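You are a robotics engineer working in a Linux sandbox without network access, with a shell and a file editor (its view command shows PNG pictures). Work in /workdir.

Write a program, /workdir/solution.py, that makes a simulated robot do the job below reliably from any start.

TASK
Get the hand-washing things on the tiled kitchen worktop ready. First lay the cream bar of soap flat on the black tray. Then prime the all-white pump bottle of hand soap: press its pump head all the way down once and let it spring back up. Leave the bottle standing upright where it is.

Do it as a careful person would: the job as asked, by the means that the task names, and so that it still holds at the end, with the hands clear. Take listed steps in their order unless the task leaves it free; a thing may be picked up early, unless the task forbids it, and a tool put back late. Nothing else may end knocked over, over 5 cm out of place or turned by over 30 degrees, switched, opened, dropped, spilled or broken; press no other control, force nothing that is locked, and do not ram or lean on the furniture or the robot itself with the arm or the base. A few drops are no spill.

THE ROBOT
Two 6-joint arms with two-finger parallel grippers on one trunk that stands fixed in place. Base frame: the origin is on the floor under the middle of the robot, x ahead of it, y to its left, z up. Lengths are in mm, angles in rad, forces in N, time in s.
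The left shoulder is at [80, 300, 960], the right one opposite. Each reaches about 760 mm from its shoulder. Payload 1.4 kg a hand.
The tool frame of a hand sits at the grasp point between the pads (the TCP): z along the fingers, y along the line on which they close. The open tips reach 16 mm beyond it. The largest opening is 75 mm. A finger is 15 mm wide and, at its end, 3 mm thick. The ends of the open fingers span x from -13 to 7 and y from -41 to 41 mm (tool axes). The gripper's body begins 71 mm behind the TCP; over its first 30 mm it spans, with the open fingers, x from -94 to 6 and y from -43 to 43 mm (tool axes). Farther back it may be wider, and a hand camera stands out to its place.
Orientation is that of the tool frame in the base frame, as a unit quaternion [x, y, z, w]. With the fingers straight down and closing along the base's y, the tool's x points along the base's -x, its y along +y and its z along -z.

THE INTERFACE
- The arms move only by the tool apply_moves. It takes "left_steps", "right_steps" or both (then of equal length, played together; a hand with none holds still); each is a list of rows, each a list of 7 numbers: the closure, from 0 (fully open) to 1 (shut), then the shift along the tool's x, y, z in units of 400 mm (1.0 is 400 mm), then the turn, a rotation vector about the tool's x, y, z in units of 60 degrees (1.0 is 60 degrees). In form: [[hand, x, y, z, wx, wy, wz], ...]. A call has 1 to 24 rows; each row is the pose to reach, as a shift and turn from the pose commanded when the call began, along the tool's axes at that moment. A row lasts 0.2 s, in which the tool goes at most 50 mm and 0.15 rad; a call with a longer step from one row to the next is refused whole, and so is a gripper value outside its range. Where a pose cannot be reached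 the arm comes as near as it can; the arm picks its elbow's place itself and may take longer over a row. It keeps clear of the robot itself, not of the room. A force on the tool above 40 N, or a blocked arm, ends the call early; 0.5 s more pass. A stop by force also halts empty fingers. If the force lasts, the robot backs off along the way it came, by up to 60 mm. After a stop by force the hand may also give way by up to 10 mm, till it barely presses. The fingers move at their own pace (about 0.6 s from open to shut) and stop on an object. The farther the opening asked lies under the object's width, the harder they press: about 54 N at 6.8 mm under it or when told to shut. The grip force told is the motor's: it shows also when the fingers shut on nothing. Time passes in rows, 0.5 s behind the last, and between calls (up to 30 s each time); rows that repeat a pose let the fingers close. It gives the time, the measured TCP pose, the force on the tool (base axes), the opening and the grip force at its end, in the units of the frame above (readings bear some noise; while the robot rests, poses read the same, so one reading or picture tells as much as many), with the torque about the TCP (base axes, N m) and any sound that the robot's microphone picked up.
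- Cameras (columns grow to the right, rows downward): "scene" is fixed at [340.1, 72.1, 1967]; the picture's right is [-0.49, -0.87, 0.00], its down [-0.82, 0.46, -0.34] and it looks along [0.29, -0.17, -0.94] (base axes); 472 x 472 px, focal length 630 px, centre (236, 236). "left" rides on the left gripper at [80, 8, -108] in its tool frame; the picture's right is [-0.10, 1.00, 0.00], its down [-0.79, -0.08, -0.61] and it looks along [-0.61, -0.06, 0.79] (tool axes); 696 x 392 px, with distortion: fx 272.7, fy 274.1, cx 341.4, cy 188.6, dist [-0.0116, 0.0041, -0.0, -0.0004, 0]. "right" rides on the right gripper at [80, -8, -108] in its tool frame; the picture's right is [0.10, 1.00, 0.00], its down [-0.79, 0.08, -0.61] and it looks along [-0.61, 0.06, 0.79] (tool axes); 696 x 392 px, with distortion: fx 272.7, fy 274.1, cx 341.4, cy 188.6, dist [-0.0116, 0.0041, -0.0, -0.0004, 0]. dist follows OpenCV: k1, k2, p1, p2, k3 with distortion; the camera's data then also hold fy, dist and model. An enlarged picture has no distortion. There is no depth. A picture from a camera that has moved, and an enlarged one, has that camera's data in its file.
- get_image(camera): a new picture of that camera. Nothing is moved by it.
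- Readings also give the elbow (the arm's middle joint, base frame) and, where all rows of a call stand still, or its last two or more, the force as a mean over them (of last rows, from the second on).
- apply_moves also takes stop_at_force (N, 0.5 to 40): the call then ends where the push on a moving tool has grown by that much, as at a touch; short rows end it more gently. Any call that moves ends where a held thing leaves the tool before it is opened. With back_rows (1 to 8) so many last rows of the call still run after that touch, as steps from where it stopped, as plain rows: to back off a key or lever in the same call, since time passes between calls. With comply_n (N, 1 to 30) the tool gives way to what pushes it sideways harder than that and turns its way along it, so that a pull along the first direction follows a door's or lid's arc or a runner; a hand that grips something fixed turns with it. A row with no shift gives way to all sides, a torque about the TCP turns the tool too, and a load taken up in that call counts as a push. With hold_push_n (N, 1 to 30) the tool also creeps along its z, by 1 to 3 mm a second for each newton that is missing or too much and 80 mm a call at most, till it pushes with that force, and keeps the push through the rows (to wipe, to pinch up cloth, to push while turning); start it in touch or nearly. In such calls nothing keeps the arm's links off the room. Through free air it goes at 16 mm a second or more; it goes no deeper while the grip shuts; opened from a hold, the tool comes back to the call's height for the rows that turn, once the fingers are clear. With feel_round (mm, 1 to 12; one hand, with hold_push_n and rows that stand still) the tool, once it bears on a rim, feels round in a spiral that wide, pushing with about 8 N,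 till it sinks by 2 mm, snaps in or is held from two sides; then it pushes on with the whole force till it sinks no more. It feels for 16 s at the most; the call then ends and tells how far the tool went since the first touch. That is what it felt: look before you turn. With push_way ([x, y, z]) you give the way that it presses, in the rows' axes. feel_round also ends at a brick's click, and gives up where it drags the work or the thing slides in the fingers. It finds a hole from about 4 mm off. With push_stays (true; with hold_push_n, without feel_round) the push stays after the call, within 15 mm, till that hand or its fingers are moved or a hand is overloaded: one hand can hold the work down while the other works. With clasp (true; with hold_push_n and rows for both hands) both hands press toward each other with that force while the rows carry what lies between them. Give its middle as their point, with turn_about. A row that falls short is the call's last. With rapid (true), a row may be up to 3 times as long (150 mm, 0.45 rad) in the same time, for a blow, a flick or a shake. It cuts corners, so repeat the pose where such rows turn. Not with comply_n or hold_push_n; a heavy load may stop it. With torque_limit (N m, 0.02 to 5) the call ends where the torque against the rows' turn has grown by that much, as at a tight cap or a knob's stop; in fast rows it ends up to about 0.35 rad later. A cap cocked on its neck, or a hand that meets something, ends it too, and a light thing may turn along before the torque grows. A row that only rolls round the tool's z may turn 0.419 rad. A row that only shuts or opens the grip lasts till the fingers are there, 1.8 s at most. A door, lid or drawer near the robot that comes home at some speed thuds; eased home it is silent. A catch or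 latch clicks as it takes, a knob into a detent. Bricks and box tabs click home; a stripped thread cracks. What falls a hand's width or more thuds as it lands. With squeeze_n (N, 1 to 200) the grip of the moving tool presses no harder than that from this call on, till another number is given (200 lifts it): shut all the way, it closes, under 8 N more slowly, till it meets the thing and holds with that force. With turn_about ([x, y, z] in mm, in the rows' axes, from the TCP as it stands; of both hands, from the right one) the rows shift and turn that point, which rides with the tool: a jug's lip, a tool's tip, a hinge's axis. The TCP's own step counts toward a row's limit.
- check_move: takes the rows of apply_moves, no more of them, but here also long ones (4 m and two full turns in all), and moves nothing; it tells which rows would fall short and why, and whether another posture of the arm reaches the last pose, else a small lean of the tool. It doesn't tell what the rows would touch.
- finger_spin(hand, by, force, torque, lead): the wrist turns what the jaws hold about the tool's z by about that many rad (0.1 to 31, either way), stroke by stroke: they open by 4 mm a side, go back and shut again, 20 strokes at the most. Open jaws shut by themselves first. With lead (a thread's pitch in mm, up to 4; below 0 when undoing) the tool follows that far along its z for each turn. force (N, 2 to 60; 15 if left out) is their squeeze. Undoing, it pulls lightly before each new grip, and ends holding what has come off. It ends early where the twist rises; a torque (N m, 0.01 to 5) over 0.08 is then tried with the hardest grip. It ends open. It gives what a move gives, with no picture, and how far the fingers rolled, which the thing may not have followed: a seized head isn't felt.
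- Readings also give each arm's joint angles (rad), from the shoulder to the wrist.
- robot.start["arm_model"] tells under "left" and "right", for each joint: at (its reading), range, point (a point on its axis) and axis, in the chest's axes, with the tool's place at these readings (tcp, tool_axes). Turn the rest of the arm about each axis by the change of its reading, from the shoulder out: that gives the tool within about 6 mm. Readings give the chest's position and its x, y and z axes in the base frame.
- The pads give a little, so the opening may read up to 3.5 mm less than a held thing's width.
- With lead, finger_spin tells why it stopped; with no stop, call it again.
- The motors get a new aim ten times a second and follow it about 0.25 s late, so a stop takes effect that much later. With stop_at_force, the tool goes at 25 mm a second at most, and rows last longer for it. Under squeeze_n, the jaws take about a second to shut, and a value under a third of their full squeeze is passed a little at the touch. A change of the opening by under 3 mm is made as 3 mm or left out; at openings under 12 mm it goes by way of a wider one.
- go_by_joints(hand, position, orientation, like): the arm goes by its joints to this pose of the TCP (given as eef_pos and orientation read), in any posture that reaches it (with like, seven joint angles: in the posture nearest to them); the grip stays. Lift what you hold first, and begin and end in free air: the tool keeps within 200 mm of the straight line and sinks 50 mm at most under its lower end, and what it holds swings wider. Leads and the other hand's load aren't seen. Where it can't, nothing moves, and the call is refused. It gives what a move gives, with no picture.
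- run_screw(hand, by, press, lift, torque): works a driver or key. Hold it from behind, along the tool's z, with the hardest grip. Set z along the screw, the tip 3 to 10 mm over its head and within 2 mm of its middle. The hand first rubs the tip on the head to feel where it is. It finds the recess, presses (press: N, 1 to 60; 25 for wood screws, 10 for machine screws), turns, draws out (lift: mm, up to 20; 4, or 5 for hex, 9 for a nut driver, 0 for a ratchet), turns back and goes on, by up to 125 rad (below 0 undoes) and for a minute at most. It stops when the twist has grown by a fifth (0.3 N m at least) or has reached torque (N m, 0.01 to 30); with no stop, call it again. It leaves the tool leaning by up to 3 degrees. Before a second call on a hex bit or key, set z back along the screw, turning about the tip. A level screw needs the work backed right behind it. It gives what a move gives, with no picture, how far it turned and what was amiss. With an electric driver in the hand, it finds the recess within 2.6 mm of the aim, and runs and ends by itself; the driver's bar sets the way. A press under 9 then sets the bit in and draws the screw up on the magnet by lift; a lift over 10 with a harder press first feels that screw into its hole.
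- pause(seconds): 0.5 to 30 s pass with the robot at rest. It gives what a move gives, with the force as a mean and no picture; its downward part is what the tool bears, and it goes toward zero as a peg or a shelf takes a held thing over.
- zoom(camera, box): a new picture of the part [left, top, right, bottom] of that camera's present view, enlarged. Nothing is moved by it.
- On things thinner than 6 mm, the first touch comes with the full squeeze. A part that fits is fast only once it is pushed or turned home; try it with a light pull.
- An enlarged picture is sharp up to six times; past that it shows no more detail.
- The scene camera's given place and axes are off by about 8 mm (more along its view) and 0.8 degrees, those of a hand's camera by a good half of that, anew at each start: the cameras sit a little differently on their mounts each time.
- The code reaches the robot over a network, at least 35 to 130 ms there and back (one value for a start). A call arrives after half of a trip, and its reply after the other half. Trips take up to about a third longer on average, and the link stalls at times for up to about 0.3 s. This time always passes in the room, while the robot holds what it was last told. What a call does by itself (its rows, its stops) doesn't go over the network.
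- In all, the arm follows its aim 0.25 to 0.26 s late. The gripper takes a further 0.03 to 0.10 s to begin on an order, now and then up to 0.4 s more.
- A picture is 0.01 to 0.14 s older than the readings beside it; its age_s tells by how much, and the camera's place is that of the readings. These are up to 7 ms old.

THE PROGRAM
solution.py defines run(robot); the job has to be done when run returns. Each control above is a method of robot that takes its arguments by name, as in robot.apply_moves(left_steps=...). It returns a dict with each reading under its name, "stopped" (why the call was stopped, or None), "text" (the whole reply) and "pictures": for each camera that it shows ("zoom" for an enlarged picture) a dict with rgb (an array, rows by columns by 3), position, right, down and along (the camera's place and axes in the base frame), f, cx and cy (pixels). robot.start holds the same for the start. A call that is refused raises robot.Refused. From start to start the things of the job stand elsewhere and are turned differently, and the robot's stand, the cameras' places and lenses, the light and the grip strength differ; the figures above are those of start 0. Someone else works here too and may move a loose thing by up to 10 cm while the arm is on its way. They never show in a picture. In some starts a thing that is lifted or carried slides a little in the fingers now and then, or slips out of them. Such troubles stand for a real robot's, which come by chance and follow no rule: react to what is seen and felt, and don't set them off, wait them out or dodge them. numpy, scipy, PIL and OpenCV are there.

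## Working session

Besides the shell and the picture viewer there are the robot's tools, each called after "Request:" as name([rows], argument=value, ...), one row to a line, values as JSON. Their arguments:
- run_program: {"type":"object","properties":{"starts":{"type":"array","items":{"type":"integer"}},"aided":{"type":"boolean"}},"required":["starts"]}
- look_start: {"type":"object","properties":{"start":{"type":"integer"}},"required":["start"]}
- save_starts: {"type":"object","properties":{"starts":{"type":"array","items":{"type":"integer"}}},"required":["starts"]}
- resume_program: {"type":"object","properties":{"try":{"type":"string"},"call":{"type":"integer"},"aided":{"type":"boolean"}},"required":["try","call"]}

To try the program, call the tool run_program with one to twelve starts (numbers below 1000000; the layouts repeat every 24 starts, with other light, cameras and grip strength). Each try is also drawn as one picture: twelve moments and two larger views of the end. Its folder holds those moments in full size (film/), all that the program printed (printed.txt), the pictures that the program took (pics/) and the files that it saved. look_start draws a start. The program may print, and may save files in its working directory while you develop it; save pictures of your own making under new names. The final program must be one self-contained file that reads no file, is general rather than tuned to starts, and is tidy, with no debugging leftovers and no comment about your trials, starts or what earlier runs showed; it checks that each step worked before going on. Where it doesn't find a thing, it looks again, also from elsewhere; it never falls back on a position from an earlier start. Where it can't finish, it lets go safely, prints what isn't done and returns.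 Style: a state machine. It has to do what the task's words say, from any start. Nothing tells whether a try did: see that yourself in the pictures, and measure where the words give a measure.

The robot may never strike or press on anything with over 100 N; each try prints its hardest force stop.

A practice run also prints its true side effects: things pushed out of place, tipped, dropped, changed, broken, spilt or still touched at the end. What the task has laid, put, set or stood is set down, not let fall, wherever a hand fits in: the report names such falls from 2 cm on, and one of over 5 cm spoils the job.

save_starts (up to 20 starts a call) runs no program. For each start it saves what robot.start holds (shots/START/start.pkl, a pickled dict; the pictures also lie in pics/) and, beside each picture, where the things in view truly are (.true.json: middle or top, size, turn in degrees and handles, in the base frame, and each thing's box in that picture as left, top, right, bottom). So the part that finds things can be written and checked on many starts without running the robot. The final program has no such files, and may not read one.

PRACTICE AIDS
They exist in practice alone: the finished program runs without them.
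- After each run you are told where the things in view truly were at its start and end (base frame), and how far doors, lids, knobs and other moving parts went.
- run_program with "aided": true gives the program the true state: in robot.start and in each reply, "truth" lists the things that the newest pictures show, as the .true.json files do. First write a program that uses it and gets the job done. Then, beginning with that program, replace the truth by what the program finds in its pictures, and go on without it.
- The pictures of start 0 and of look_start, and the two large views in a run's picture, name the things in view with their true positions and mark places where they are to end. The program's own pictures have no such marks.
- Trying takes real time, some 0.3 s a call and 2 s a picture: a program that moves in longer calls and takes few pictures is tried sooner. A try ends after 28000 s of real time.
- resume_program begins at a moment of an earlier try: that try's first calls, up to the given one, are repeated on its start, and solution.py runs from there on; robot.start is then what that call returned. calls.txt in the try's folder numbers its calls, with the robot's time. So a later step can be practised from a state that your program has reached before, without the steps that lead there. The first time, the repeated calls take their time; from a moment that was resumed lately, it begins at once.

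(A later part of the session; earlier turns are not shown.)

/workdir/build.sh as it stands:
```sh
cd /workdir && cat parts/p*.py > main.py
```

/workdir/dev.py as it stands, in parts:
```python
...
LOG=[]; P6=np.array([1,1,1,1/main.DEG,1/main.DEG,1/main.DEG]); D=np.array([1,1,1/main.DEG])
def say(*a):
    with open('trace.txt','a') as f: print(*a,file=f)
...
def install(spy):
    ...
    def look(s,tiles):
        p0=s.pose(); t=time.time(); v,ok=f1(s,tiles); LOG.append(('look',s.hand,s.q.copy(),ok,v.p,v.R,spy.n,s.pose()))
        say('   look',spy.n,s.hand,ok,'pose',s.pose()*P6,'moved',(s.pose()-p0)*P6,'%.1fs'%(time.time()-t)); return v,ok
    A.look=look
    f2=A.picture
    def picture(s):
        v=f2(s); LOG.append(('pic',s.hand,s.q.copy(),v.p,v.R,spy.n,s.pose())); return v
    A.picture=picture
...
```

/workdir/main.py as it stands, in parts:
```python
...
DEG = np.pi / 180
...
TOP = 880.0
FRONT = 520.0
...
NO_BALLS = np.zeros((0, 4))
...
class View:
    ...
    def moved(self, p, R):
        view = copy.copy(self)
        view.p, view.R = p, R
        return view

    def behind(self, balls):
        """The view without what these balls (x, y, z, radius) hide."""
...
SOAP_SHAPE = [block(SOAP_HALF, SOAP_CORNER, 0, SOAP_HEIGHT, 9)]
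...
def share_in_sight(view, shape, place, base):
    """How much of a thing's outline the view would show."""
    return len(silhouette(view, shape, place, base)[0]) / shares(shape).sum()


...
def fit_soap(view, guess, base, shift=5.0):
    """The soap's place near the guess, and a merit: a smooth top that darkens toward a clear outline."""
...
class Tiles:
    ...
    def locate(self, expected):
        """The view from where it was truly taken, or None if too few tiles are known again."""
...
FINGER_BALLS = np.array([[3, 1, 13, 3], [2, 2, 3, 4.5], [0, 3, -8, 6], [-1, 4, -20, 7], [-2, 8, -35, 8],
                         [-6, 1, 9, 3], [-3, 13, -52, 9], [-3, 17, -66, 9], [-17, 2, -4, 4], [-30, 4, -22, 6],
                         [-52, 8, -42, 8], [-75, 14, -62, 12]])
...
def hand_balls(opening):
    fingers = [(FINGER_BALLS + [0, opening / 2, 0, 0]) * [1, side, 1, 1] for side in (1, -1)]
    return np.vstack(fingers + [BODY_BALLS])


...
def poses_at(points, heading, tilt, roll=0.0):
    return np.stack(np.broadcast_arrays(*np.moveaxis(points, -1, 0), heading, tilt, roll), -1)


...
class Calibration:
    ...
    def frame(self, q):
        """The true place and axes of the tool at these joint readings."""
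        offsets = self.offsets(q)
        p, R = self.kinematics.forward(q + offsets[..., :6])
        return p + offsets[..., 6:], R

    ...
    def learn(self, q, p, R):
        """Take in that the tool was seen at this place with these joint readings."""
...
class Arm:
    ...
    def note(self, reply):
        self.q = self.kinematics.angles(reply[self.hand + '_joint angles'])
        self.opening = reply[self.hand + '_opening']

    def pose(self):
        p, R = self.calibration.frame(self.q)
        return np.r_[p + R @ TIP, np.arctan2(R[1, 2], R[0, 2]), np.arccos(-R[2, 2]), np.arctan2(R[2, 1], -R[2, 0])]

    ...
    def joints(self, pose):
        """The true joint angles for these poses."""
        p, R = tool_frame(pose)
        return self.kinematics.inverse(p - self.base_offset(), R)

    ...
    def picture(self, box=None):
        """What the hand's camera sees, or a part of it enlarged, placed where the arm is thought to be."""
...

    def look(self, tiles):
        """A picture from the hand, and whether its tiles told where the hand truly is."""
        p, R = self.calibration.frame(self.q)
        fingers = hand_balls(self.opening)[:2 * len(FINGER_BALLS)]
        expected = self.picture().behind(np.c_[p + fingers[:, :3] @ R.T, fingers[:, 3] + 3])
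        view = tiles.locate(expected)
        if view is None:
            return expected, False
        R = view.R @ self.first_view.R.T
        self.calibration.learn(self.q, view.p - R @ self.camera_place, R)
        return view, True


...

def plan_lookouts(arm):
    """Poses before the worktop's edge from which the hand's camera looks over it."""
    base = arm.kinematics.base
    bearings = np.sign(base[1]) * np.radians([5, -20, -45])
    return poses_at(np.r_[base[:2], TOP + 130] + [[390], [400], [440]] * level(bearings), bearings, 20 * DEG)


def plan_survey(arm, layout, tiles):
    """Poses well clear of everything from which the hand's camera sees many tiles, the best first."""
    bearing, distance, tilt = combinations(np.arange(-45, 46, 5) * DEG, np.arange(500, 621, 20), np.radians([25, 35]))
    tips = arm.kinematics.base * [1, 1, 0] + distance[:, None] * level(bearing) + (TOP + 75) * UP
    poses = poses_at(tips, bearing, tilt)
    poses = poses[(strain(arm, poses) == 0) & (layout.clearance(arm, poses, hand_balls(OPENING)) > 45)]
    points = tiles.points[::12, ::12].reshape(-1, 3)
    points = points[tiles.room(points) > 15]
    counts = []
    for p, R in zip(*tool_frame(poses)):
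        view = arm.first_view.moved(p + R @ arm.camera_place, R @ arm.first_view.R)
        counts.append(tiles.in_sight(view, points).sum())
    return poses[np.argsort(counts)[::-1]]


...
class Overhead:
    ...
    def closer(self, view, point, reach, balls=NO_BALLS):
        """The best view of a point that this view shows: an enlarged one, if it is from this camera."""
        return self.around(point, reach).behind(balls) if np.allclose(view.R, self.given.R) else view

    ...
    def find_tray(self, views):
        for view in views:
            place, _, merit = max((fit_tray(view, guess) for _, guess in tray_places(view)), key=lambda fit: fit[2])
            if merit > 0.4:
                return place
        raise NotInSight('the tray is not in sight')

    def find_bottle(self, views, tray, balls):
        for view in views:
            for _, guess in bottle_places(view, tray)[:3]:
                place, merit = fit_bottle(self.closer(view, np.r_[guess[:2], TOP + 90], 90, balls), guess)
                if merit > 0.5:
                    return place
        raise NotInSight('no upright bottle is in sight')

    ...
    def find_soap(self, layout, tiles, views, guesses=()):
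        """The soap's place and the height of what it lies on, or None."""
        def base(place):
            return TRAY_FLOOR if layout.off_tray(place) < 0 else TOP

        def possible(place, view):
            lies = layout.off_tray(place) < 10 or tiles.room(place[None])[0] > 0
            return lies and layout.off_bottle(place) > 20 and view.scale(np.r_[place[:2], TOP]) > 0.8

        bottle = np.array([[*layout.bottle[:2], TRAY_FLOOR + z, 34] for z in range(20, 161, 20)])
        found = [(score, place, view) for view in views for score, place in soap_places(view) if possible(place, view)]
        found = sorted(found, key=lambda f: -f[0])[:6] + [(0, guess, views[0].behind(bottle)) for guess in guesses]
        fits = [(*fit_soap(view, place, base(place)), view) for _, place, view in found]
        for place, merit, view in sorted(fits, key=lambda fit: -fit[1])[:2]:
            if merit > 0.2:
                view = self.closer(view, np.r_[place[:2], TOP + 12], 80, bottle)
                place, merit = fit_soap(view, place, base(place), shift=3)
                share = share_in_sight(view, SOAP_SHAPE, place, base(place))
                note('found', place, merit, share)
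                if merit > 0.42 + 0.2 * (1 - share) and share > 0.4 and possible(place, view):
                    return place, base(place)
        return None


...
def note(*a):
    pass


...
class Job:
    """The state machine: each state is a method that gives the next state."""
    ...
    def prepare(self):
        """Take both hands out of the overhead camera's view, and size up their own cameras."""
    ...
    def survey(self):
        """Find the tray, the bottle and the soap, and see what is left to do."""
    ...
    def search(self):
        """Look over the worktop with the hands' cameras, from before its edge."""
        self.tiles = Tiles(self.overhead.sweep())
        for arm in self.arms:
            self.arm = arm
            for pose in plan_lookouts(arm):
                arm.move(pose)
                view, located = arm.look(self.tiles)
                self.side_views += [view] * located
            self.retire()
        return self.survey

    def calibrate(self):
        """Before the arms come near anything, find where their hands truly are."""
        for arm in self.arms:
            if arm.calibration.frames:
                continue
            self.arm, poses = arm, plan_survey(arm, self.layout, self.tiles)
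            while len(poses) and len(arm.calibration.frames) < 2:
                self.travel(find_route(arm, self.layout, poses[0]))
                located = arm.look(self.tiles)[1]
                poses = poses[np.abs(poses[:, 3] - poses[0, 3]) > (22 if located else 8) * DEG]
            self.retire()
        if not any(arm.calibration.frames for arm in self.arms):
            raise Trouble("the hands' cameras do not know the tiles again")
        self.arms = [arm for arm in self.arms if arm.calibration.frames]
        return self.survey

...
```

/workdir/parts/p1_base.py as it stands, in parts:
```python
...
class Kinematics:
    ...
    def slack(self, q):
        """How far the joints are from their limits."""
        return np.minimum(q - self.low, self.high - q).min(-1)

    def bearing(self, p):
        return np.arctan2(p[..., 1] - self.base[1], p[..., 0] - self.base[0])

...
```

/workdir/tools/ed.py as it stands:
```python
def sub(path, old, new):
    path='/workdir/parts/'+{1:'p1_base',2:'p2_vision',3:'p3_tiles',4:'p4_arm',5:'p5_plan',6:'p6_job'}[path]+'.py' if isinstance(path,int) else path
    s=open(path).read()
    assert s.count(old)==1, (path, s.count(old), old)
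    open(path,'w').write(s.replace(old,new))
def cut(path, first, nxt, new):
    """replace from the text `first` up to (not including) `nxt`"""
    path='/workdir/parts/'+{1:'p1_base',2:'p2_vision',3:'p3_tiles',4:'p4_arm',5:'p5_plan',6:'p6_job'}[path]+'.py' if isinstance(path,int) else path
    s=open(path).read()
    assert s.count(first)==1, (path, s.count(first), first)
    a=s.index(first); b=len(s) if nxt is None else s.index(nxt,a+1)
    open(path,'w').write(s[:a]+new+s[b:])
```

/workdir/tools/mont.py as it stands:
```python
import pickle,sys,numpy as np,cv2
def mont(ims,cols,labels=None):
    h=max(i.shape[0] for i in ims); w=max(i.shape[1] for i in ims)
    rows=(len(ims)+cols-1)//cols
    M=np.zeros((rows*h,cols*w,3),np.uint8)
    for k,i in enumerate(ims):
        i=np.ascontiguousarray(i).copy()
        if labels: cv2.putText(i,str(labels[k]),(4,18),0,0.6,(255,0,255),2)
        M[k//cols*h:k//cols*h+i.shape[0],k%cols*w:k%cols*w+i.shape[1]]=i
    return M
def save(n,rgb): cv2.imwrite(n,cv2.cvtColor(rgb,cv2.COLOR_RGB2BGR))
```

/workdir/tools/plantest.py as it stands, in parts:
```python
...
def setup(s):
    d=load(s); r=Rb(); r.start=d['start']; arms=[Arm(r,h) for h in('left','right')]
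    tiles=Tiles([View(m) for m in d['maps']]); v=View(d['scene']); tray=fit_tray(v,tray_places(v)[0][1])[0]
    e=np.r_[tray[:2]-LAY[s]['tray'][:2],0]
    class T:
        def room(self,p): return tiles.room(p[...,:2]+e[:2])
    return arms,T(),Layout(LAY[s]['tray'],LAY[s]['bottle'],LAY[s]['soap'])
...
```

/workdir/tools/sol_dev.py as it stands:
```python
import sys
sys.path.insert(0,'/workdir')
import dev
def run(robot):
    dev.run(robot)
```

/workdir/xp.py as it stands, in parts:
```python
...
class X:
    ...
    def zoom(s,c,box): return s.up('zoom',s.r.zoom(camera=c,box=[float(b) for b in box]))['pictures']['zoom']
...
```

View /workdir/view/a.png

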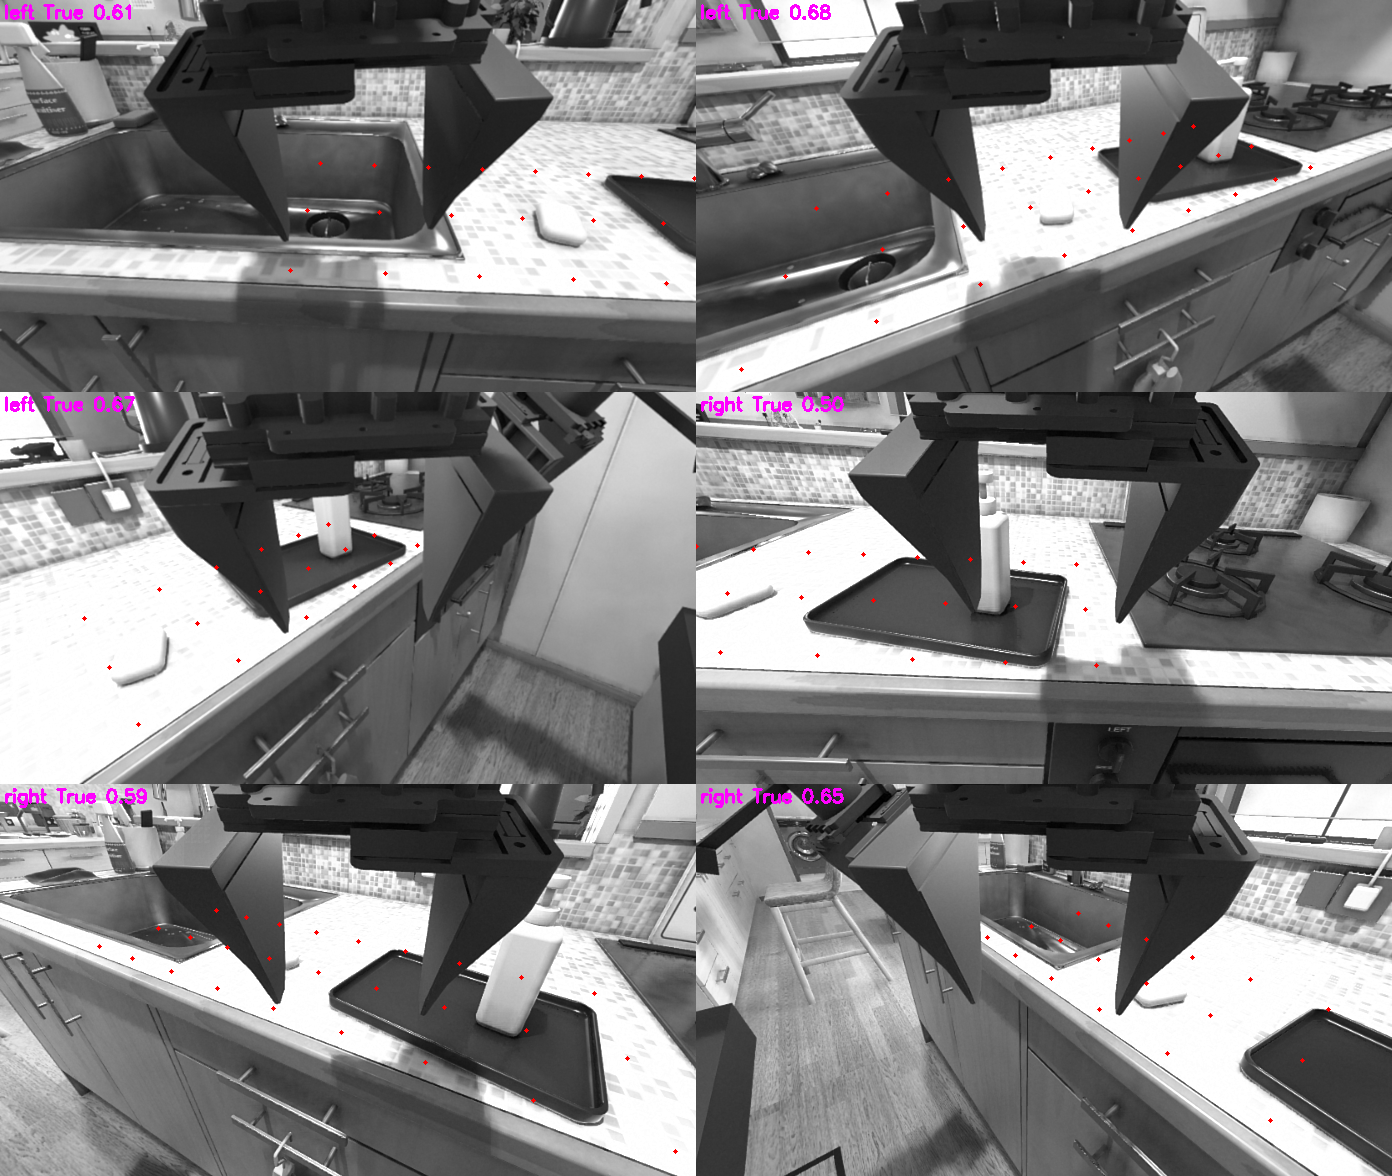

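```bash
cd /workdir/tools && python3 - <<'E'
from ed import *
cut(4,"    def look(self, tiles):",None,'''    def past_fingers(self, box=None):
        """The picture without what the fingers hide."""
        p, R = self.calibration.frame(self.q)
        fingers = hand_balls(self.opening)[:2 * len(FINGER_BALLS)]
        return self.picture(box).behind(np.c_[p + fingers[:, :3] @ R.T, fingers[:, 3] + 3])

    def look(self, tiles):
        """Learn from the tiles in the hand's picture where the hand truly is; gives whether they told it."""
        view = tiles.locate(self.past_fingers())
        if view is not None:
            R = view.R @ self.first_view.R.T
            self.calibration.learn(self.q, view.p - R @ self.camera_place, R)
        return view is not None
''')
sub(6,'''                view, located = arm.look(self.tiles)
                self.side_views += [view] * located
''','''                if arm.look(self.tiles):
                    self.side_views += [arm.past_fingers(box) for box in LOOKOUT_BOXES]
''')
sub(6,"located = arm.look(self.tiles)[1]","located = arm.look(self.tiles)")
sub(5,'''def plan_lookouts(arm):''','''LOOKOUT_BOXES = [[0, 60, 420, 296], [276, 60, 696, 296]]


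def plan_lookouts(arm):''')
sub('/workdir/dev.py',"v,ok=f1(s,tiles); LOG.append(('look',s.hand,s.q.copy(),ok,v.p,v.R,spy.n,s.pose()))","ok=f1(s,tiles); LOG.append(('look',s.hand,s.q.copy(),ok,None,None,spy.n,s.pose()))")
sub('/workdir/dev.py',"(time.time()-t)); return v,ok","(time.time()-t)); return ok")
sub('/workdir/dev.py',"def picture(s):\n        v=f2(s)","def picture(s,box=None):\n        v=f2(s,box)")
E
cd .. && sh build.sh && cat > exp_look.py <<'E'
import sys
sys.path.insert(0,'/workdir')
import dev, main, pickle
from main import *
def exp(robot):
    J=Job(robot); J.prepare(); J.survey(); J.search()
    pickle.dump((J.side_views,J.layout,J.tiles),open('look.pkl','wb'))
    main.say('soap',J.layout.soap,J.overhead.find_soap(J.layout,J.tiles,J.side_views))
    for f in (lambda:J.overhead.find_tray(J.side_views),lambda:J.overhead.find_bottle(J.side_views,J.layout.tray,NO_BALLS)):
        try: main.say(f(),J.layout.tray,J.layout.bottle)
        except Trouble as e: main.say(e)
def run(robot):
    dev.run(robot,exp)
E
cp exp_look.py solution.py
```

```text
(no output)
```

Request:
run_program(starts=[3,8,19], aided=true)

```text
start 3: the program ran to its end; ended at 39 s after 50 calls; force stops 0; side effects: none; picture: runs/041_start3/film.png
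truly, at the start (base frame, mm): bar of soap middle [633.0, 73.0, 892.0], turned 159.0 degrees; tea tray top [655.0, -214.0, 885.0], turned -99.0 degrees; hand soap pump middle [648.0, -255.0, 1050.0], slid to -0.0 (shut 0.0, open 13.0); left burner knob middle [507.0, -430.0, 780.0], turned to 0.0 degrees (shut 0.0, open 150.0); rear burner knob middle [507.0, -430.0, 700.0], turned to -0.0 degrees (shut 0.0, open 150.0); hand soap bottle middle [647.0, -263.0, 957.0], turned 171.0 degrees; lacquer tray middle [655.0, -214.0, 889.0], turned -99.0 degrees; chopstick drawer middle [702.0, -61.0, 767.0], slid to 0.0 (shut 0.0, open 400.0); right sink cupboard door middle [523.0, 448.0, 505.0], turned to 0.0 degrees (shut 0.0, open 100.0); fish grill drawer middle [602.0, -655.0, 704.0], slid to 0.0 (shut 0.0, open 320.0)
truly, at the end (base frame, mm): bar of soap middle [633.0, 73.0, 892.0], turned 159.0 degrees; tea tray top [655.0, -214.0, 885.0], turned -99.0 degrees; hand soap pump middle [648.0, -255.0, 1050.0], slid to -0.0 (shut 0.0, open 13.0); left burner knob middle [507.0, -430.0, 780.0], turned to 0.0 degrees (shut 0.0, open 150.0); hand soap bottle middle [647.0, -263.0, 957.0], turned 171.0 degrees; lacquer tray middle [655.0, -214.0, 889.0], turned -99.0 degrees; rear burner knob middle [507.0, -430.0, 700.0], turned to -0.0 degrees (shut 0.0, open 150.0)
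truly, parts that move: hand soap pump slides from 0 (shut) to 13 (open) mm: -0 at the start, -0 to -0 on the way, -0 at the end; left burner knob turns from 0 (shut) to 150 (open) degrees: 0 at the start, 0 to 0 on the way, 0 at the end; rear burner knob turns from 0 (shut) to 150 (open) degrees: -0 at the start, -0 to -0 on the way, -0 at the end; chopstick drawer slides from 0 (shut) to 400 (open) mm: 0 at the start, 0 to 0 on the way, 0 at the end; right sink cupboard door turns from 0 (shut) to 100 (open) degrees: 0 at the start, 0 to 0 on the way, 0 at the end; fish grill drawer slides from 0 (shut) to 320 (open) mm: 0 at the start, 0 to 0 on the way, 0 at the end

start 8: the program ran to its end; ended at 35 s after 50 calls; force stops 0; side effects: none; picture: runs/041_start8/film.png
truly, at the start (base frame, mm): bar of soap middle [769.0, 171.0, 892.0], turned -94.0 degrees; tea tray top [623.0, -199.0, 886.0], turned -55.0 degrees; hand soap pump middle [648.0, -233.0, 1051.0], slid to -0.0 (shut 0.0, open 13.0); left burner knob middle [507.0, -430.0, 780.0], turned to -0.0 degrees (shut 0.0, open 150.0); lacquer tray middle [623.0, -199.0, 890.0], turned -55.0 degrees; rear burner knob middle [507.0, -430.0, 700.0], turned to 0.0 degrees (shut 0.0, open 150.0); hand soap bottle middle [652.0, -240.0, 957.0], turned -145.0 degrees; chopstick drawer middle [702.0, -61.0, 767.0], slid to 0.0 (shut 0.0, open 400.0); right sink cupboard door middle [523.0, 448.0, 505.0], turned to 0.0 degrees (shut 0.0, open 100.0); fish grill drawer middle [602.0, -655.0, 704.0], slid to 0.0 (shut 0.0, open 320.0)
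truly, at the end (base frame, mm): bar of soap middle [769.0, 171.0, 892.0], turned -94.0 degrees; tea tray top [623.0, -199.0, 886.0], turned -55.0 degrees; hand soap pump middle [648.0, -233.0, 1051.0], slid to -0.0 (shut 0.0, open 13.0); left burner knob middle [507.0, -430.0, 780.0], turned to -0.0 degrees (shut 0.0, open 150.0); hand soap bottle middle [652.0, -240.0, 957.0], turned -145.0 degrees; lacquer tray middle [623.0, -199.0, 890.0], turned -55.0 degrees; rear burner knob middle [507.0, -430.0, 700.0], turned to 0.0 degrees (shut 0.0, open 150.0)
truly, parts that move: hand soap pump slides from 0 (shut) to 13 (open) mm: -0 at the start, -0 to -0 on the way, -0 at the end; left burner knob turns from 0 (shut) to 150 (open) degrees: -0 at the start, -0 to -0 on the way, -0 at the end; rear burner knob turns from 0 (shut) to 150 (open) degrees: 0 at the start, 0 to 0 on the way, 0 at the end; chopstick drawer slides from 0 (shut) to 400 (open) mm: 0 at the start, 0 to 0 on the way, 0 at the end; right sink cupboard door turns from 0 (shut) to 100 (open) degrees: 0 at the start, 0 to 0 on the way, 0 at the end; fish grill drawer slides from 0 (shut) to 320 (open) mm: 0 at the start, 0 to 0 on the way, 0 at the end

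start 19: the program ran to its end; ended at 38 s after 50 calls; force stops 0; side effects: none; picture: runs/041_start19/film.png
truly, at the start (base frame, mm): bar of soap middle [681.0, 184.0, 894.0], turned -147.0 degrees; tea tray top [659.0, -89.0, 886.0], turned 153.0 degrees; hand soap pump middle [622.0, -70.0, 1051.0], slid to -0.0 (shut 0.0, open 13.0); left burner knob middle [507.0, -430.0, 780.0], turned to -0.0 degrees (shut 0.0, open 150.0); rear burner knob middle [507.0, -430.0, 700.0], turned to -0.0 degrees (shut 0.0, open 150.0); hand soap bottle middle [615.0, -67.0, 958.0], turned 63.0 degrees; lacquer tray middle [659.0, -89.0, 890.0], turned 153.0 degrees; chopstick drawer middle [702.0, -61.0, 767.0], slid to 0.0 (shut 0.0, open 400.0); right sink cupboard door middle [523.0, 448.0, 505.0], turned to 0.0 degrees (shut 0.0, open 100.0); fish grill drawer middle [602.0, -655.0, 704.0], slid to 0.0 (shut 0.0, open 320.0)
truly, at the end (base frame, mm): bar of soap middle [681.0, 184.0, 894.0], turned -147.0 degrees; tea tray top [659.0, -89.0, 886.0], turned 153.0 degrees; hand soap pump middle [622.0, -70.0, 1051.0], slid to -0.0 (shut 0.0, open 13.0); left burner knob middle [507.0, -430.0, 780.0], turned to -0.0 degrees (shut 0.0, open 150.0); rear burner knob middle [507.0, -430.0, 700.0], turned to -0.0 degrees (shut 0.0, open 150.0); hand soap bottle middle [615.0, -67.0, 958.0], turned 63.0 degrees; lacquer tray middle [659.0, -89.0, 890.0], turned 153.0 degrees
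truly, parts that move: hand soap pump slides from 0 (shut) to 13 (open) mm: -0 at the start, -0 to -0 on the way, -0 at the end; left burner knob turns from 0 (shut) to 150 (open) degrees: -0 at the start, -0 to -0 on the way, -0 at the end; rear burner knob turns from 0 (shut) to 150 (open) degrees: -0 at the start, -0 to -0 on the way, -0 at the end; chopstick drawer slides from 0 (shut) to 400 (open) mm: 0 at the start, 0 to 0 on the way, 0 at the end; right sink cupboard door turns from 0 (shut) to 100 (open) degrees: 0 at the start, 0 to 0 on the way, 0 at the end; fish grill drawer slides from 0 (shut) to 320 (open) mm: 0 at the start, 0 to 0 on the way, 0 at the end
```

```bash
cd /workdir && for s in 3 8 19; do grep -v look runs/041_start$s/trace.txt | cut -c1-200; done; python3 - <<'E'
import sys,glob; sys.path[:0]=['/workdir','/workdir/tools']
from mont import *
ims=[]
for s in (8,19):
    for f in sorted(glob.glob(f'/workdir/runs/041_start{s}/pics/*zoom.png'))[-12:-6]:
        ims.append(cv2.resize(cv2.imread(f)[::-1,::-1,::-1],None,fx=0.6,fy=0.6,interpolation=cv2.INTER_AREA))
save('/workdir/view/a.png',mont(ims,3))
E
```

```text
> prepare 0  
> survey 5  
    16 found [627.4  67.6 158. ] 0.76 1.0
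   soap [627.4  67.6 158. ] tray [ 648.3 -217.    80.9] bottle [ 642.2 -266.4   80.5] | true [633.  73. 892. 159.   0.] [ 655. -214.  889.  -99.    0.] [ 647. -263.  957.  171.    0.] 18s
> search 16  
    50 found [639.5  62.9 158.7] 0.39 1.0
    50 found [632.8  65.3 156.7] 0.3 1.0
soap [627.4  67.6   2.8] None
[ 632.7 -219.6    1.4] [ 648.3 -217.     1.4] [ 642.2 -266.4    1.4]
[ 647.7 -278.7    1.1] [ 648.3 -217.     1.4] [ 642.2 -266.4    1.4]
> prepare 0  
> survey 5  
    16 found [751.7 163.5  87.3] 0.68 1.0
   soap [751.7 163.5  87.3] tray [ 611.6 -204.8  126.2] bottle [ 643.  -242.4   37. ] | true [769. 171. 892. -94.   0.] [ 623. -199.  890.  -55.    0.] [ 652. -240.  957. -145.    0.] 16s
> search 16  
soap [751.7 163.5   1.5] None
[ 608.5 -195.6    2.2] [ 611.6 -204.8    2.2] [ 643.  -242.4    0.6]
[ 651.1 -247.7    1. ] [ 611.6 -204.8    2.2] [ 643.  -242.4    0.6]
> prepare 0  
> survey 5  
    16 found [661.6 186.2  33.6] 0.8 1.0
   soap [661.6 186.2  33.6] tray [643.  -84.1 154.2] bottle [601.6 -64.4  63.2] | true [ 681.  184.  894. -147.    2.] [659. -89. 890. 153.   0.] [615. -67. 958.  63.   0.] 17s
> search 16  
    50 found [628.6 -52.2   8.2] 0.38 1.0
    50 found [628.7 -52.2   8.1] 0.38 1.0
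soap [661.6 186.2   0.6] None
[634.3 -82.7   2.7] [643.  -84.1   2.7] [601.6 -64.4   1.1]
[611.3 -67.    1.1] [643.  -84.1   2.7] [601.6 -64.4   1.1]
```

View /workdir/view/a.png

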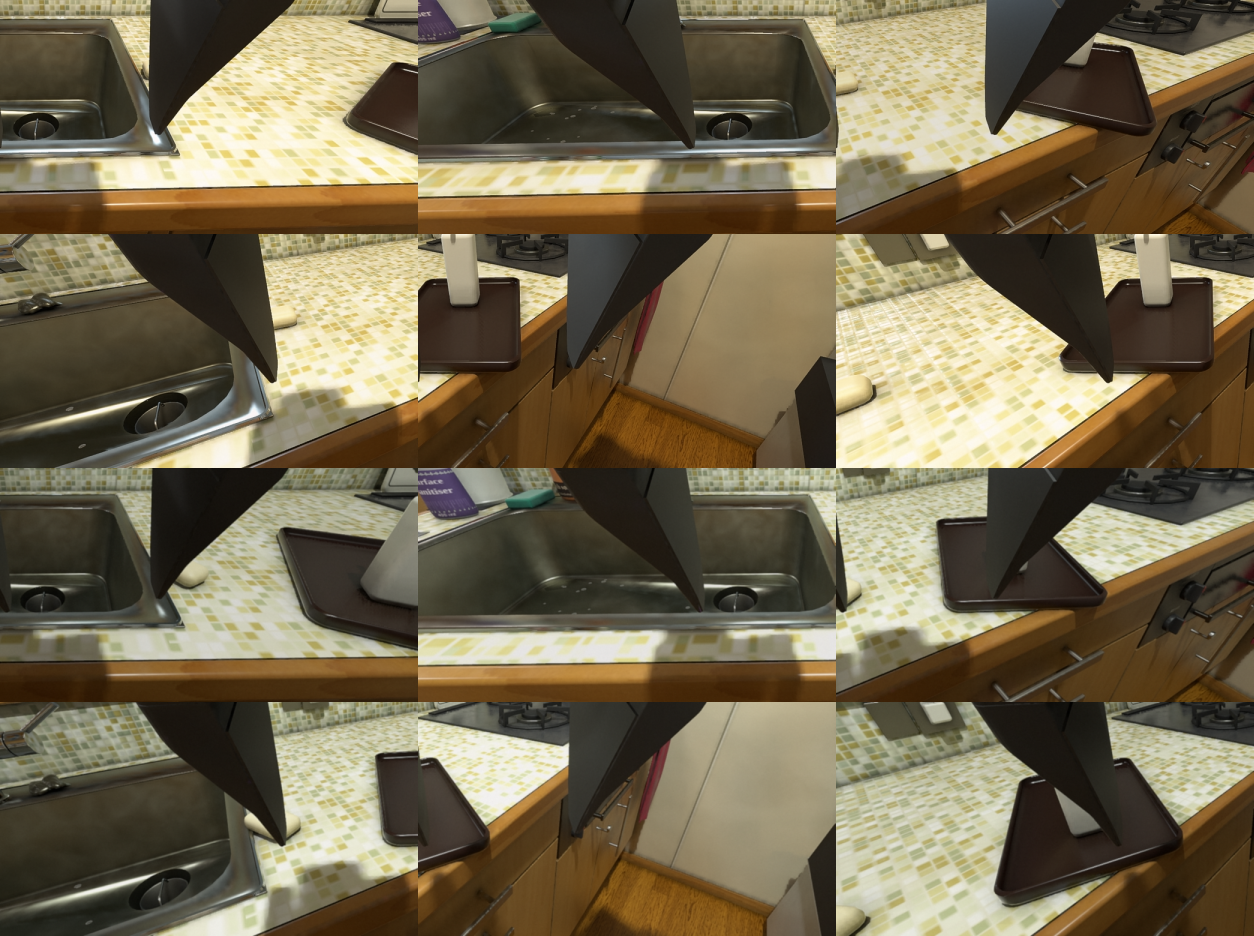

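```bash
cd /workdir/tools && python3 - <<'E'
from ed import *
cut(5,"LOOKOUT_BOXES =","def plan_survey",'''LOOKOUT_BOXES = [[left, 0, left + 300, 170] for left in (60, 198, 336)]


def plan_lookouts(arm):
    """Poses before the worktop's edge from which the hand's camera looks over it, under the fingers."""
    tips = [[FRONT - 50, y * np.sign(arm.kinematics.base[1]), TOP + 190] for y in (220, 80)]
    return poses_at(np.array(tips), arm.kinematics.bearing(np.array(tips)), 32 * DEG)


''')
E
cd .. && sh build.sh && cd tools && python3 - <<'E'
from plantest import *
arms,tiles,L=setup(3)
for a in arms:
    P=plan_lookouts(a); print(P*P6,np.round(a.kinematics.slack(a.joints(P))*100))
E
```

```text
[[ 470.  220. 1070.  -11.   32.    0.]
 [ 470.   80. 1070.  -28.   32.    0.]] [37. 22.]
[[ 470. -220. 1070.   11.   32.    0.]
 [ 470.  -80. 1070.   28.   32.    0.]] [37. 22.]
```

Request:
run_program(starts=[3,8,19], aided=true)

```text
start 3: the program ran to its end; ended at 33 s after 46 calls; force stops 0; side effects: none; picture: runs/042_start3/film.png
truly, at the start (base frame, mm): bar of soap middle [633.0, 73.0, 892.0], turned 159.0 degrees; tea tray top [655.0, -214.0, 885.0], turned -99.0 degrees; hand soap pump middle [648.0, -255.0, 1050.0], slid to -0.0 (shut 0.0, open 13.0); left burner knob middle [507.0, -430.0, 780.0], turned to 0.0 degrees (shut 0.0, open 150.0); rear burner knob middle [507.0, -430.0, 700.0], turned to -0.0 degrees (shut 0.0, open 150.0); hand soap bottle middle [647.0, -263.0, 957.0], turned 171.0 degrees; lacquer tray middle [655.0, -214.0, 889.0], turned -99.0 degrees; chopstick drawer middle [702.0, -61.0, 767.0], slid to 0.0 (shut 0.0, open 400.0); right sink cupboard door middle [523.0, 448.0, 505.0], turned to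 0.0 degrees (shut 0.0, open 100.0); fish grill drawer middle [602.0, -655.0, 704.0], slid to 0.0 (shut 0.0, open 320.0)
truly, at the end (base frame, mm): bar of soap middle [633.0, 73.0, 892.0], turned 159.0 degrees; tea tray top [655.0, -214.0, 885.0], turned -99.0 degrees; hand soap pump middle [648.0, -255.0, 1050.0], slid to -0.0 (shut 0.0, open 13.0); left burner knob middle [507.0, -430.0, 780.0], turned to 0.0 degrees (shut 0.0, open 150.0); hand soap bottle middle [647.0, -263.0, 957.0], turned 171.0 degrees; lacquer tray middle [655.0, -214.0, 889.0], turned -99.0 degrees; rear burner knob middle [507.0, -430.0, 700.0], turned to -0.0 degrees (shut 0.0, open 150.0)
truly, parts that move: hand soap pump slides from 0 (shut) to 13 (open) mm: -0 at the start, -0 to -0 on the way, -0 at the end; left burner knob turns from 0 (shut) to 150 (open) degrees: 0 at the start, 0 to 0 on the way, 0 at the end; rear burner knob turns from 0 (shut) to 150 (open) degrees: -0 at the start, -0 to -0 on the way, -0 at the end; chopstick drawer slides from 0 (shut) to 400 (open) mm: 0 at the start, 0 to 0 on the way, 0 at the end; right sink cupboard door turns from 0 (shut) to 100 (open) degrees: 0 at the start, 0 to 0 on the way, 0 at the end; fish grill drawer slides from 0 (shut) to 320 (open) mm: 0 at the start, 0 to 0 on the way, 0 at the end

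start 8: the program ran to its end; ended at 33 s after 46 calls; force stops 0; side effects: none; picture: runs/042_start8/film.png
truly, at the start (base frame, mm): bar of soap middle [769.0, 171.0, 892.0], turned -94.0 degrees; tea tray top [623.0, -199.0, 886.0], turned -55.0 degrees; hand soap pump middle [648.0, -233.0, 1051.0], slid to -0.0 (shut 0.0, open 13.0); left burner knob middle [507.0, -430.0, 780.0], turned to -0.0 degrees (shut 0.0, open 150.0); lacquer tray middle [623.0, -199.0, 890.0], turned -55.0 degrees; rear burner knob middle [507.0, -430.0, 700.0], turned to 0.0 degrees (shut 0.0, open 150.0); hand soap bottle middle [652.0, -240.0, 957.0], turned -145.0 degrees; chopstick drawer middle [702.0, -61.0, 767.0], slid to 0.0 (shut 0.0, open 400.0); right sink cupboard door middle [523.0, 448.0, 505.0], turned to 0.0 degrees (shut 0.0, open 100.0); fish grill drawer middle [602.0, -655.0, 704.0], slid to 0.0 (shut 0.0, open 320.0)
truly, at the end (base frame, mm): bar of soap middle [769.0, 171.0, 892.0], turned -94.0 degrees; tea tray top [623.0, -199.0, 886.0], turned -55.0 degrees; hand soap pump middle [648.0, -233.0, 1051.0], slid to -0.0 (shut 0.0, open 13.0); left burner knob middle [507.0, -430.0, 780.0], turned to -0.0 degrees (shut 0.0, open 150.0); hand soap bottle middle [652.0, -240.0, 957.0], turned -145.0 degrees; lacquer tray middle [623.0, -199.0, 890.0], turned -55.0 degrees; rear burner knob middle [507.0, -430.0, 700.0], turned to 0.0 degrees (shut 0.0, open 150.0)
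truly, parts that move: hand soap pump slides from 0 (shut) to 13 (open) mm: -0 at the start, -0 to -0 on the way, -0 at the end; left burner knob turns from 0 (shut) to 150 (open) degrees: -0 at the start, -0 to -0 on the way, -0 at the end; rear burner knob turns from 0 (shut) to 150 (open) degrees: 0 at the start, 0 to 0 on the way, 0 at the end; chopstick drawer slides from 0 (shut) to 400 (open) mm: 0 at the start, 0 to 0 on the way, 0 at the end; right sink cupboard door turns from 0 (shut) to 100 (open) degrees: 0 at the start, 0 to 0 on the way, 0 at the end; fish grill drawer slides from 0 (shut) to 320 (open) mm: 0 at the start, 0 to 0 on the way, 0 at the end

start 19: the program ran to its end; ended at 38 s after 47 calls; force stops 0; side effects: none; picture: runs/042_start19/film.png
truly, at the start (base frame, mm): bar of soap middle [681.0, 184.0, 894.0], turned -147.0 degrees; tea tray top [659.0, -89.0, 886.0], turned 153.0 degrees; hand soap pump middle [622.0, -70.0, 1051.0], slid to -0.0 (shut 0.0, open 13.0); left burner knob middle [507.0, -430.0, 780.0], turned to -0.0 degrees (shut 0.0, open 150.0); rear burner knob middle [507.0, -430.0, 700.0], turned to -0.0 degrees (shut 0.0, open 150.0); hand soap bottle middle [615.0, -67.0, 958.0], turned 63.0 degrees; lacquer tray middle [659.0, -89.0, 890.0], turned 153.0 degrees; chopstick drawer middle [702.0, -61.0, 767.0], slid to 0.0 (shut 0.0, open 400.0); right sink cupboard door middle [523.0, 448.0, 505.0], turned to 0.0 degrees (shut 0.0, open 100.0); fish grill drawer middle [602.0, -655.0, 704.0], slid to 0.0 (shut 0.0, open 320.0)
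truly, at the end (base frame, mm): bar of soap middle [681.0, 184.0, 894.0], turned -147.0 degrees; tea tray top [659.0, -89.0, 886.0], turned 153.0 degrees; hand soap pump middle [622.0, -70.0, 1051.0], slid to -0.0 (shut 0.0, open 13.0); left burner knob middle [507.0, -430.0, 780.0], turned to -0.0 degrees (shut 0.0, open 150.0); rear burner knob middle [507.0, -430.0, 700.0], turned to -0.0 degrees (shut 0.0, open 150.0); hand soap bottle middle [615.0, -67.0, 958.0], turned 63.0 degrees; lacquer tray middle [659.0, -89.0, 890.0], turned 153.0 degrees
truly, parts that move: hand soap pump slides from 0 (shut) to 13 (open) mm: -0 at the start, -0 to -0 on the way, -0 at the end; left burner knob turns from 0 (shut) to 150 (open) degrees: -0 at the start, -0 to -0 on the way, -0 at the end; rear burner knob turns from 0 (shut) to 150 (open) degrees: -0 at the start, -0 to -0 on the way, -0 at the end; chopstick drawer slides from 0 (shut) to 400 (open) mm: 0 at the start, 0 to 0 on the way, 0 at the end; right sink cupboard door turns from 0 (shut) to 100 (open) degrees: 0 at the start, 0 to 0 on the way, 0 at the end; fish grill drawer slides from 0 (shut) to 320 (open) mm: 0 at the start, 0 to 0 on the way, 0 at the end
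```

```bash
cd /workdir && for s in 3 8 19; do grep -v -e '^>' -e true runs/042_start$s/trace.txt | cut -c1-130; done
```

```text
    16 found [627.4  67.6 158. ] 0.76 1.0
   look 24 left True pose [ 467.4  215.6 1066.3  -12.8   31.2   -5.1] moved [-2.7 -5.5 -0.7 -1.9 -0.3 -5. ] 1.9s
   look 29 left True pose [ 466.3   78.9 1067.6  -28.6   31.6   -0.5] moved [-2.9 -0.3 -1.5  0.  -0.2 -0.1] 1.4s
   look 36 right True pose [ 476.1 -218.3 1079.7    9.7   31.1   -1.1] moved [ 5.8 -0.2 11.9 -1.6 -0.6 -1.3] 1.4s
   look 41 right True pose [ 458.2  -73.5 1064.1   28.2   32.8   -0.4] moved [-11.4   5.6  -4.2  -0.    1.2  -0.1] 2.1s
    46 found [ 657.1 -261.1    2.5] 0.53 1.0
    46 found [ 657.  -261.1    2.4] 0.51 1.0
soap [627.4  67.6   2.8] None
[ 638.8 -214.7    1.4] [ 648.3 -217.     1.4] [ 642.2 -266.4    1.4]
[ 642.7 -270.7    0. ] [ 648.3 -217.     1.4] [ 642.2 -266.4    1.4]
    16 found [751.7 163.5  87.3] 0.68 1.0
   look 24 left True pose [ 458.7  211.3 1061.1  -15.1   31.4   -3.6] moved [-12.3  -8.4  -7.   -4.1  -0.6  -3.4] 1.7s
   look 29 left True pose [ 472.6   80.5 1068.3  -26.9   32.     1.3] moved [ 1.4  0.6 -0.6  1.1 -0.1  0.9] 1.4s
   look 36 right True pose [ 475.8 -231.2 1074.9   16.9   28.6    4.2] moved [  4.9 -11.2   7.    5.7  -2.9   4. ] 1.4s
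   look 41 right True pose [ 459.1  -67.2 1060.5   28.7   33.3    0.5] moved [-10.5  11.7  -9.1   0.3   1.3   0.4] 1.7s
    46 found [752.8 163.3  86.4] 0.28 1.0
    46 found [752.2 162.6 101.5] 0.22 1.0
soap [751.7 163.5   1.5] None
[ 599.5 -185.3    2.2] [ 611.6 -204.7    2.2] [ 643.  -242.3    0.6]
[ 649.7 -256.6    0.6] [ 611.6 -204.7    2.2] [ 643.  -242.3    0.6]
    16 found [661.7 186.3  33.7] 0.81 1.0
   look 24 left True pose [ 454.9  219.6 1068.7  -13.8   32.1   -3.3] moved [-15.9   0.1   0.2  -2.4   0.3  -3. ] 1.7s
   look 29 left True pose [ 470.8   80.8 1067.3  -28.    31.7    0.2] moved [ 0.7  0.2 -0.1  0.1  0.1  0.2] 1.6s
   look 37 right True pose [ 460.5 -222.4 1065.6    4.7   30.7   -8.4] moved [-10.5  -2.5  -2.2  -6.5  -0.9  -8.4] 1.4s
   look 42 right True pose [ 493.6  -81.4 1060.    32.7   29.1    5.5] moved [22.9 -1.2 -8.7  4.7 -3.   5.4] 1.7s
    47 found [662.4 187.2  28. ] 0.53 1.0
soap [661.7 186.3   0.6] (array([662.4, 187.2,   0.5]), 880.0)
[631.8 -78.4   2.7] [643.  -84.1   2.7] [601.6 -64.4   1.1]
[608.4 -69.7   1.1] [643.  -84.1   2.7] [601.6 -64.4   1.1]
```

```bash
cd /workdir/tools && python3 - <<'E'
from ed import *
sub(6,'''                if arm.look(self.tiles):
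                    self.side_views += [arm.past_fingers(box) for box in LOOKOUT_BOXES]
''','''                view = self.tiles.locate(arm.past_fingers())
                if view is not None:
                    self.side_views += [arm.past_fingers(box).moved(view.p, view.R) for box in LOOKOUT_BOXES]
''')
sub(6,'''            if merit > 0.2:
                view = self.closer(view, np.r_[place[:2], TOP + 12], 80, bottle)
                place, merit = fit_soap(view, place, base(place), shift=3)
                share = share_in_sight(view, SOAP_SHAPE, place, base(place))
                note('found', place, merit, share)
                if merit > 0.42 + 0.2 * (1 - share) and share > 0.4 and possible(place, view):
                    return place, base(place)
''','''            view = self.closer(view, np.r_[place[:2], TOP + 12], 80, bottle)
            place, merit = fit_soap(view, place, base(place), shift=3)
            share = share_in_sight(view, SOAP_SHAPE, place, base(place))
            note('found', place, merit, share)
            if merit > 0.42 + 0.2 * (1 - share) and share > 0.4 and possible(place, view):
                return place, base(place)
''')
sub(6,'''        for place, merit, view in sorted(fits, key=lambda fit: -fit[1])[:2]:
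''','''        fits = [(place, merit, view) for place, merit, view in fits if merit > 0.2 and possible(place, view)]
        for place, _, view in sorted(fits, key=lambda fit: -fit[1])[:2]:
''')
E
cd .. && sh build.sh && cp tools/sol_dev.py solution.py
```

```text
(no output)
```

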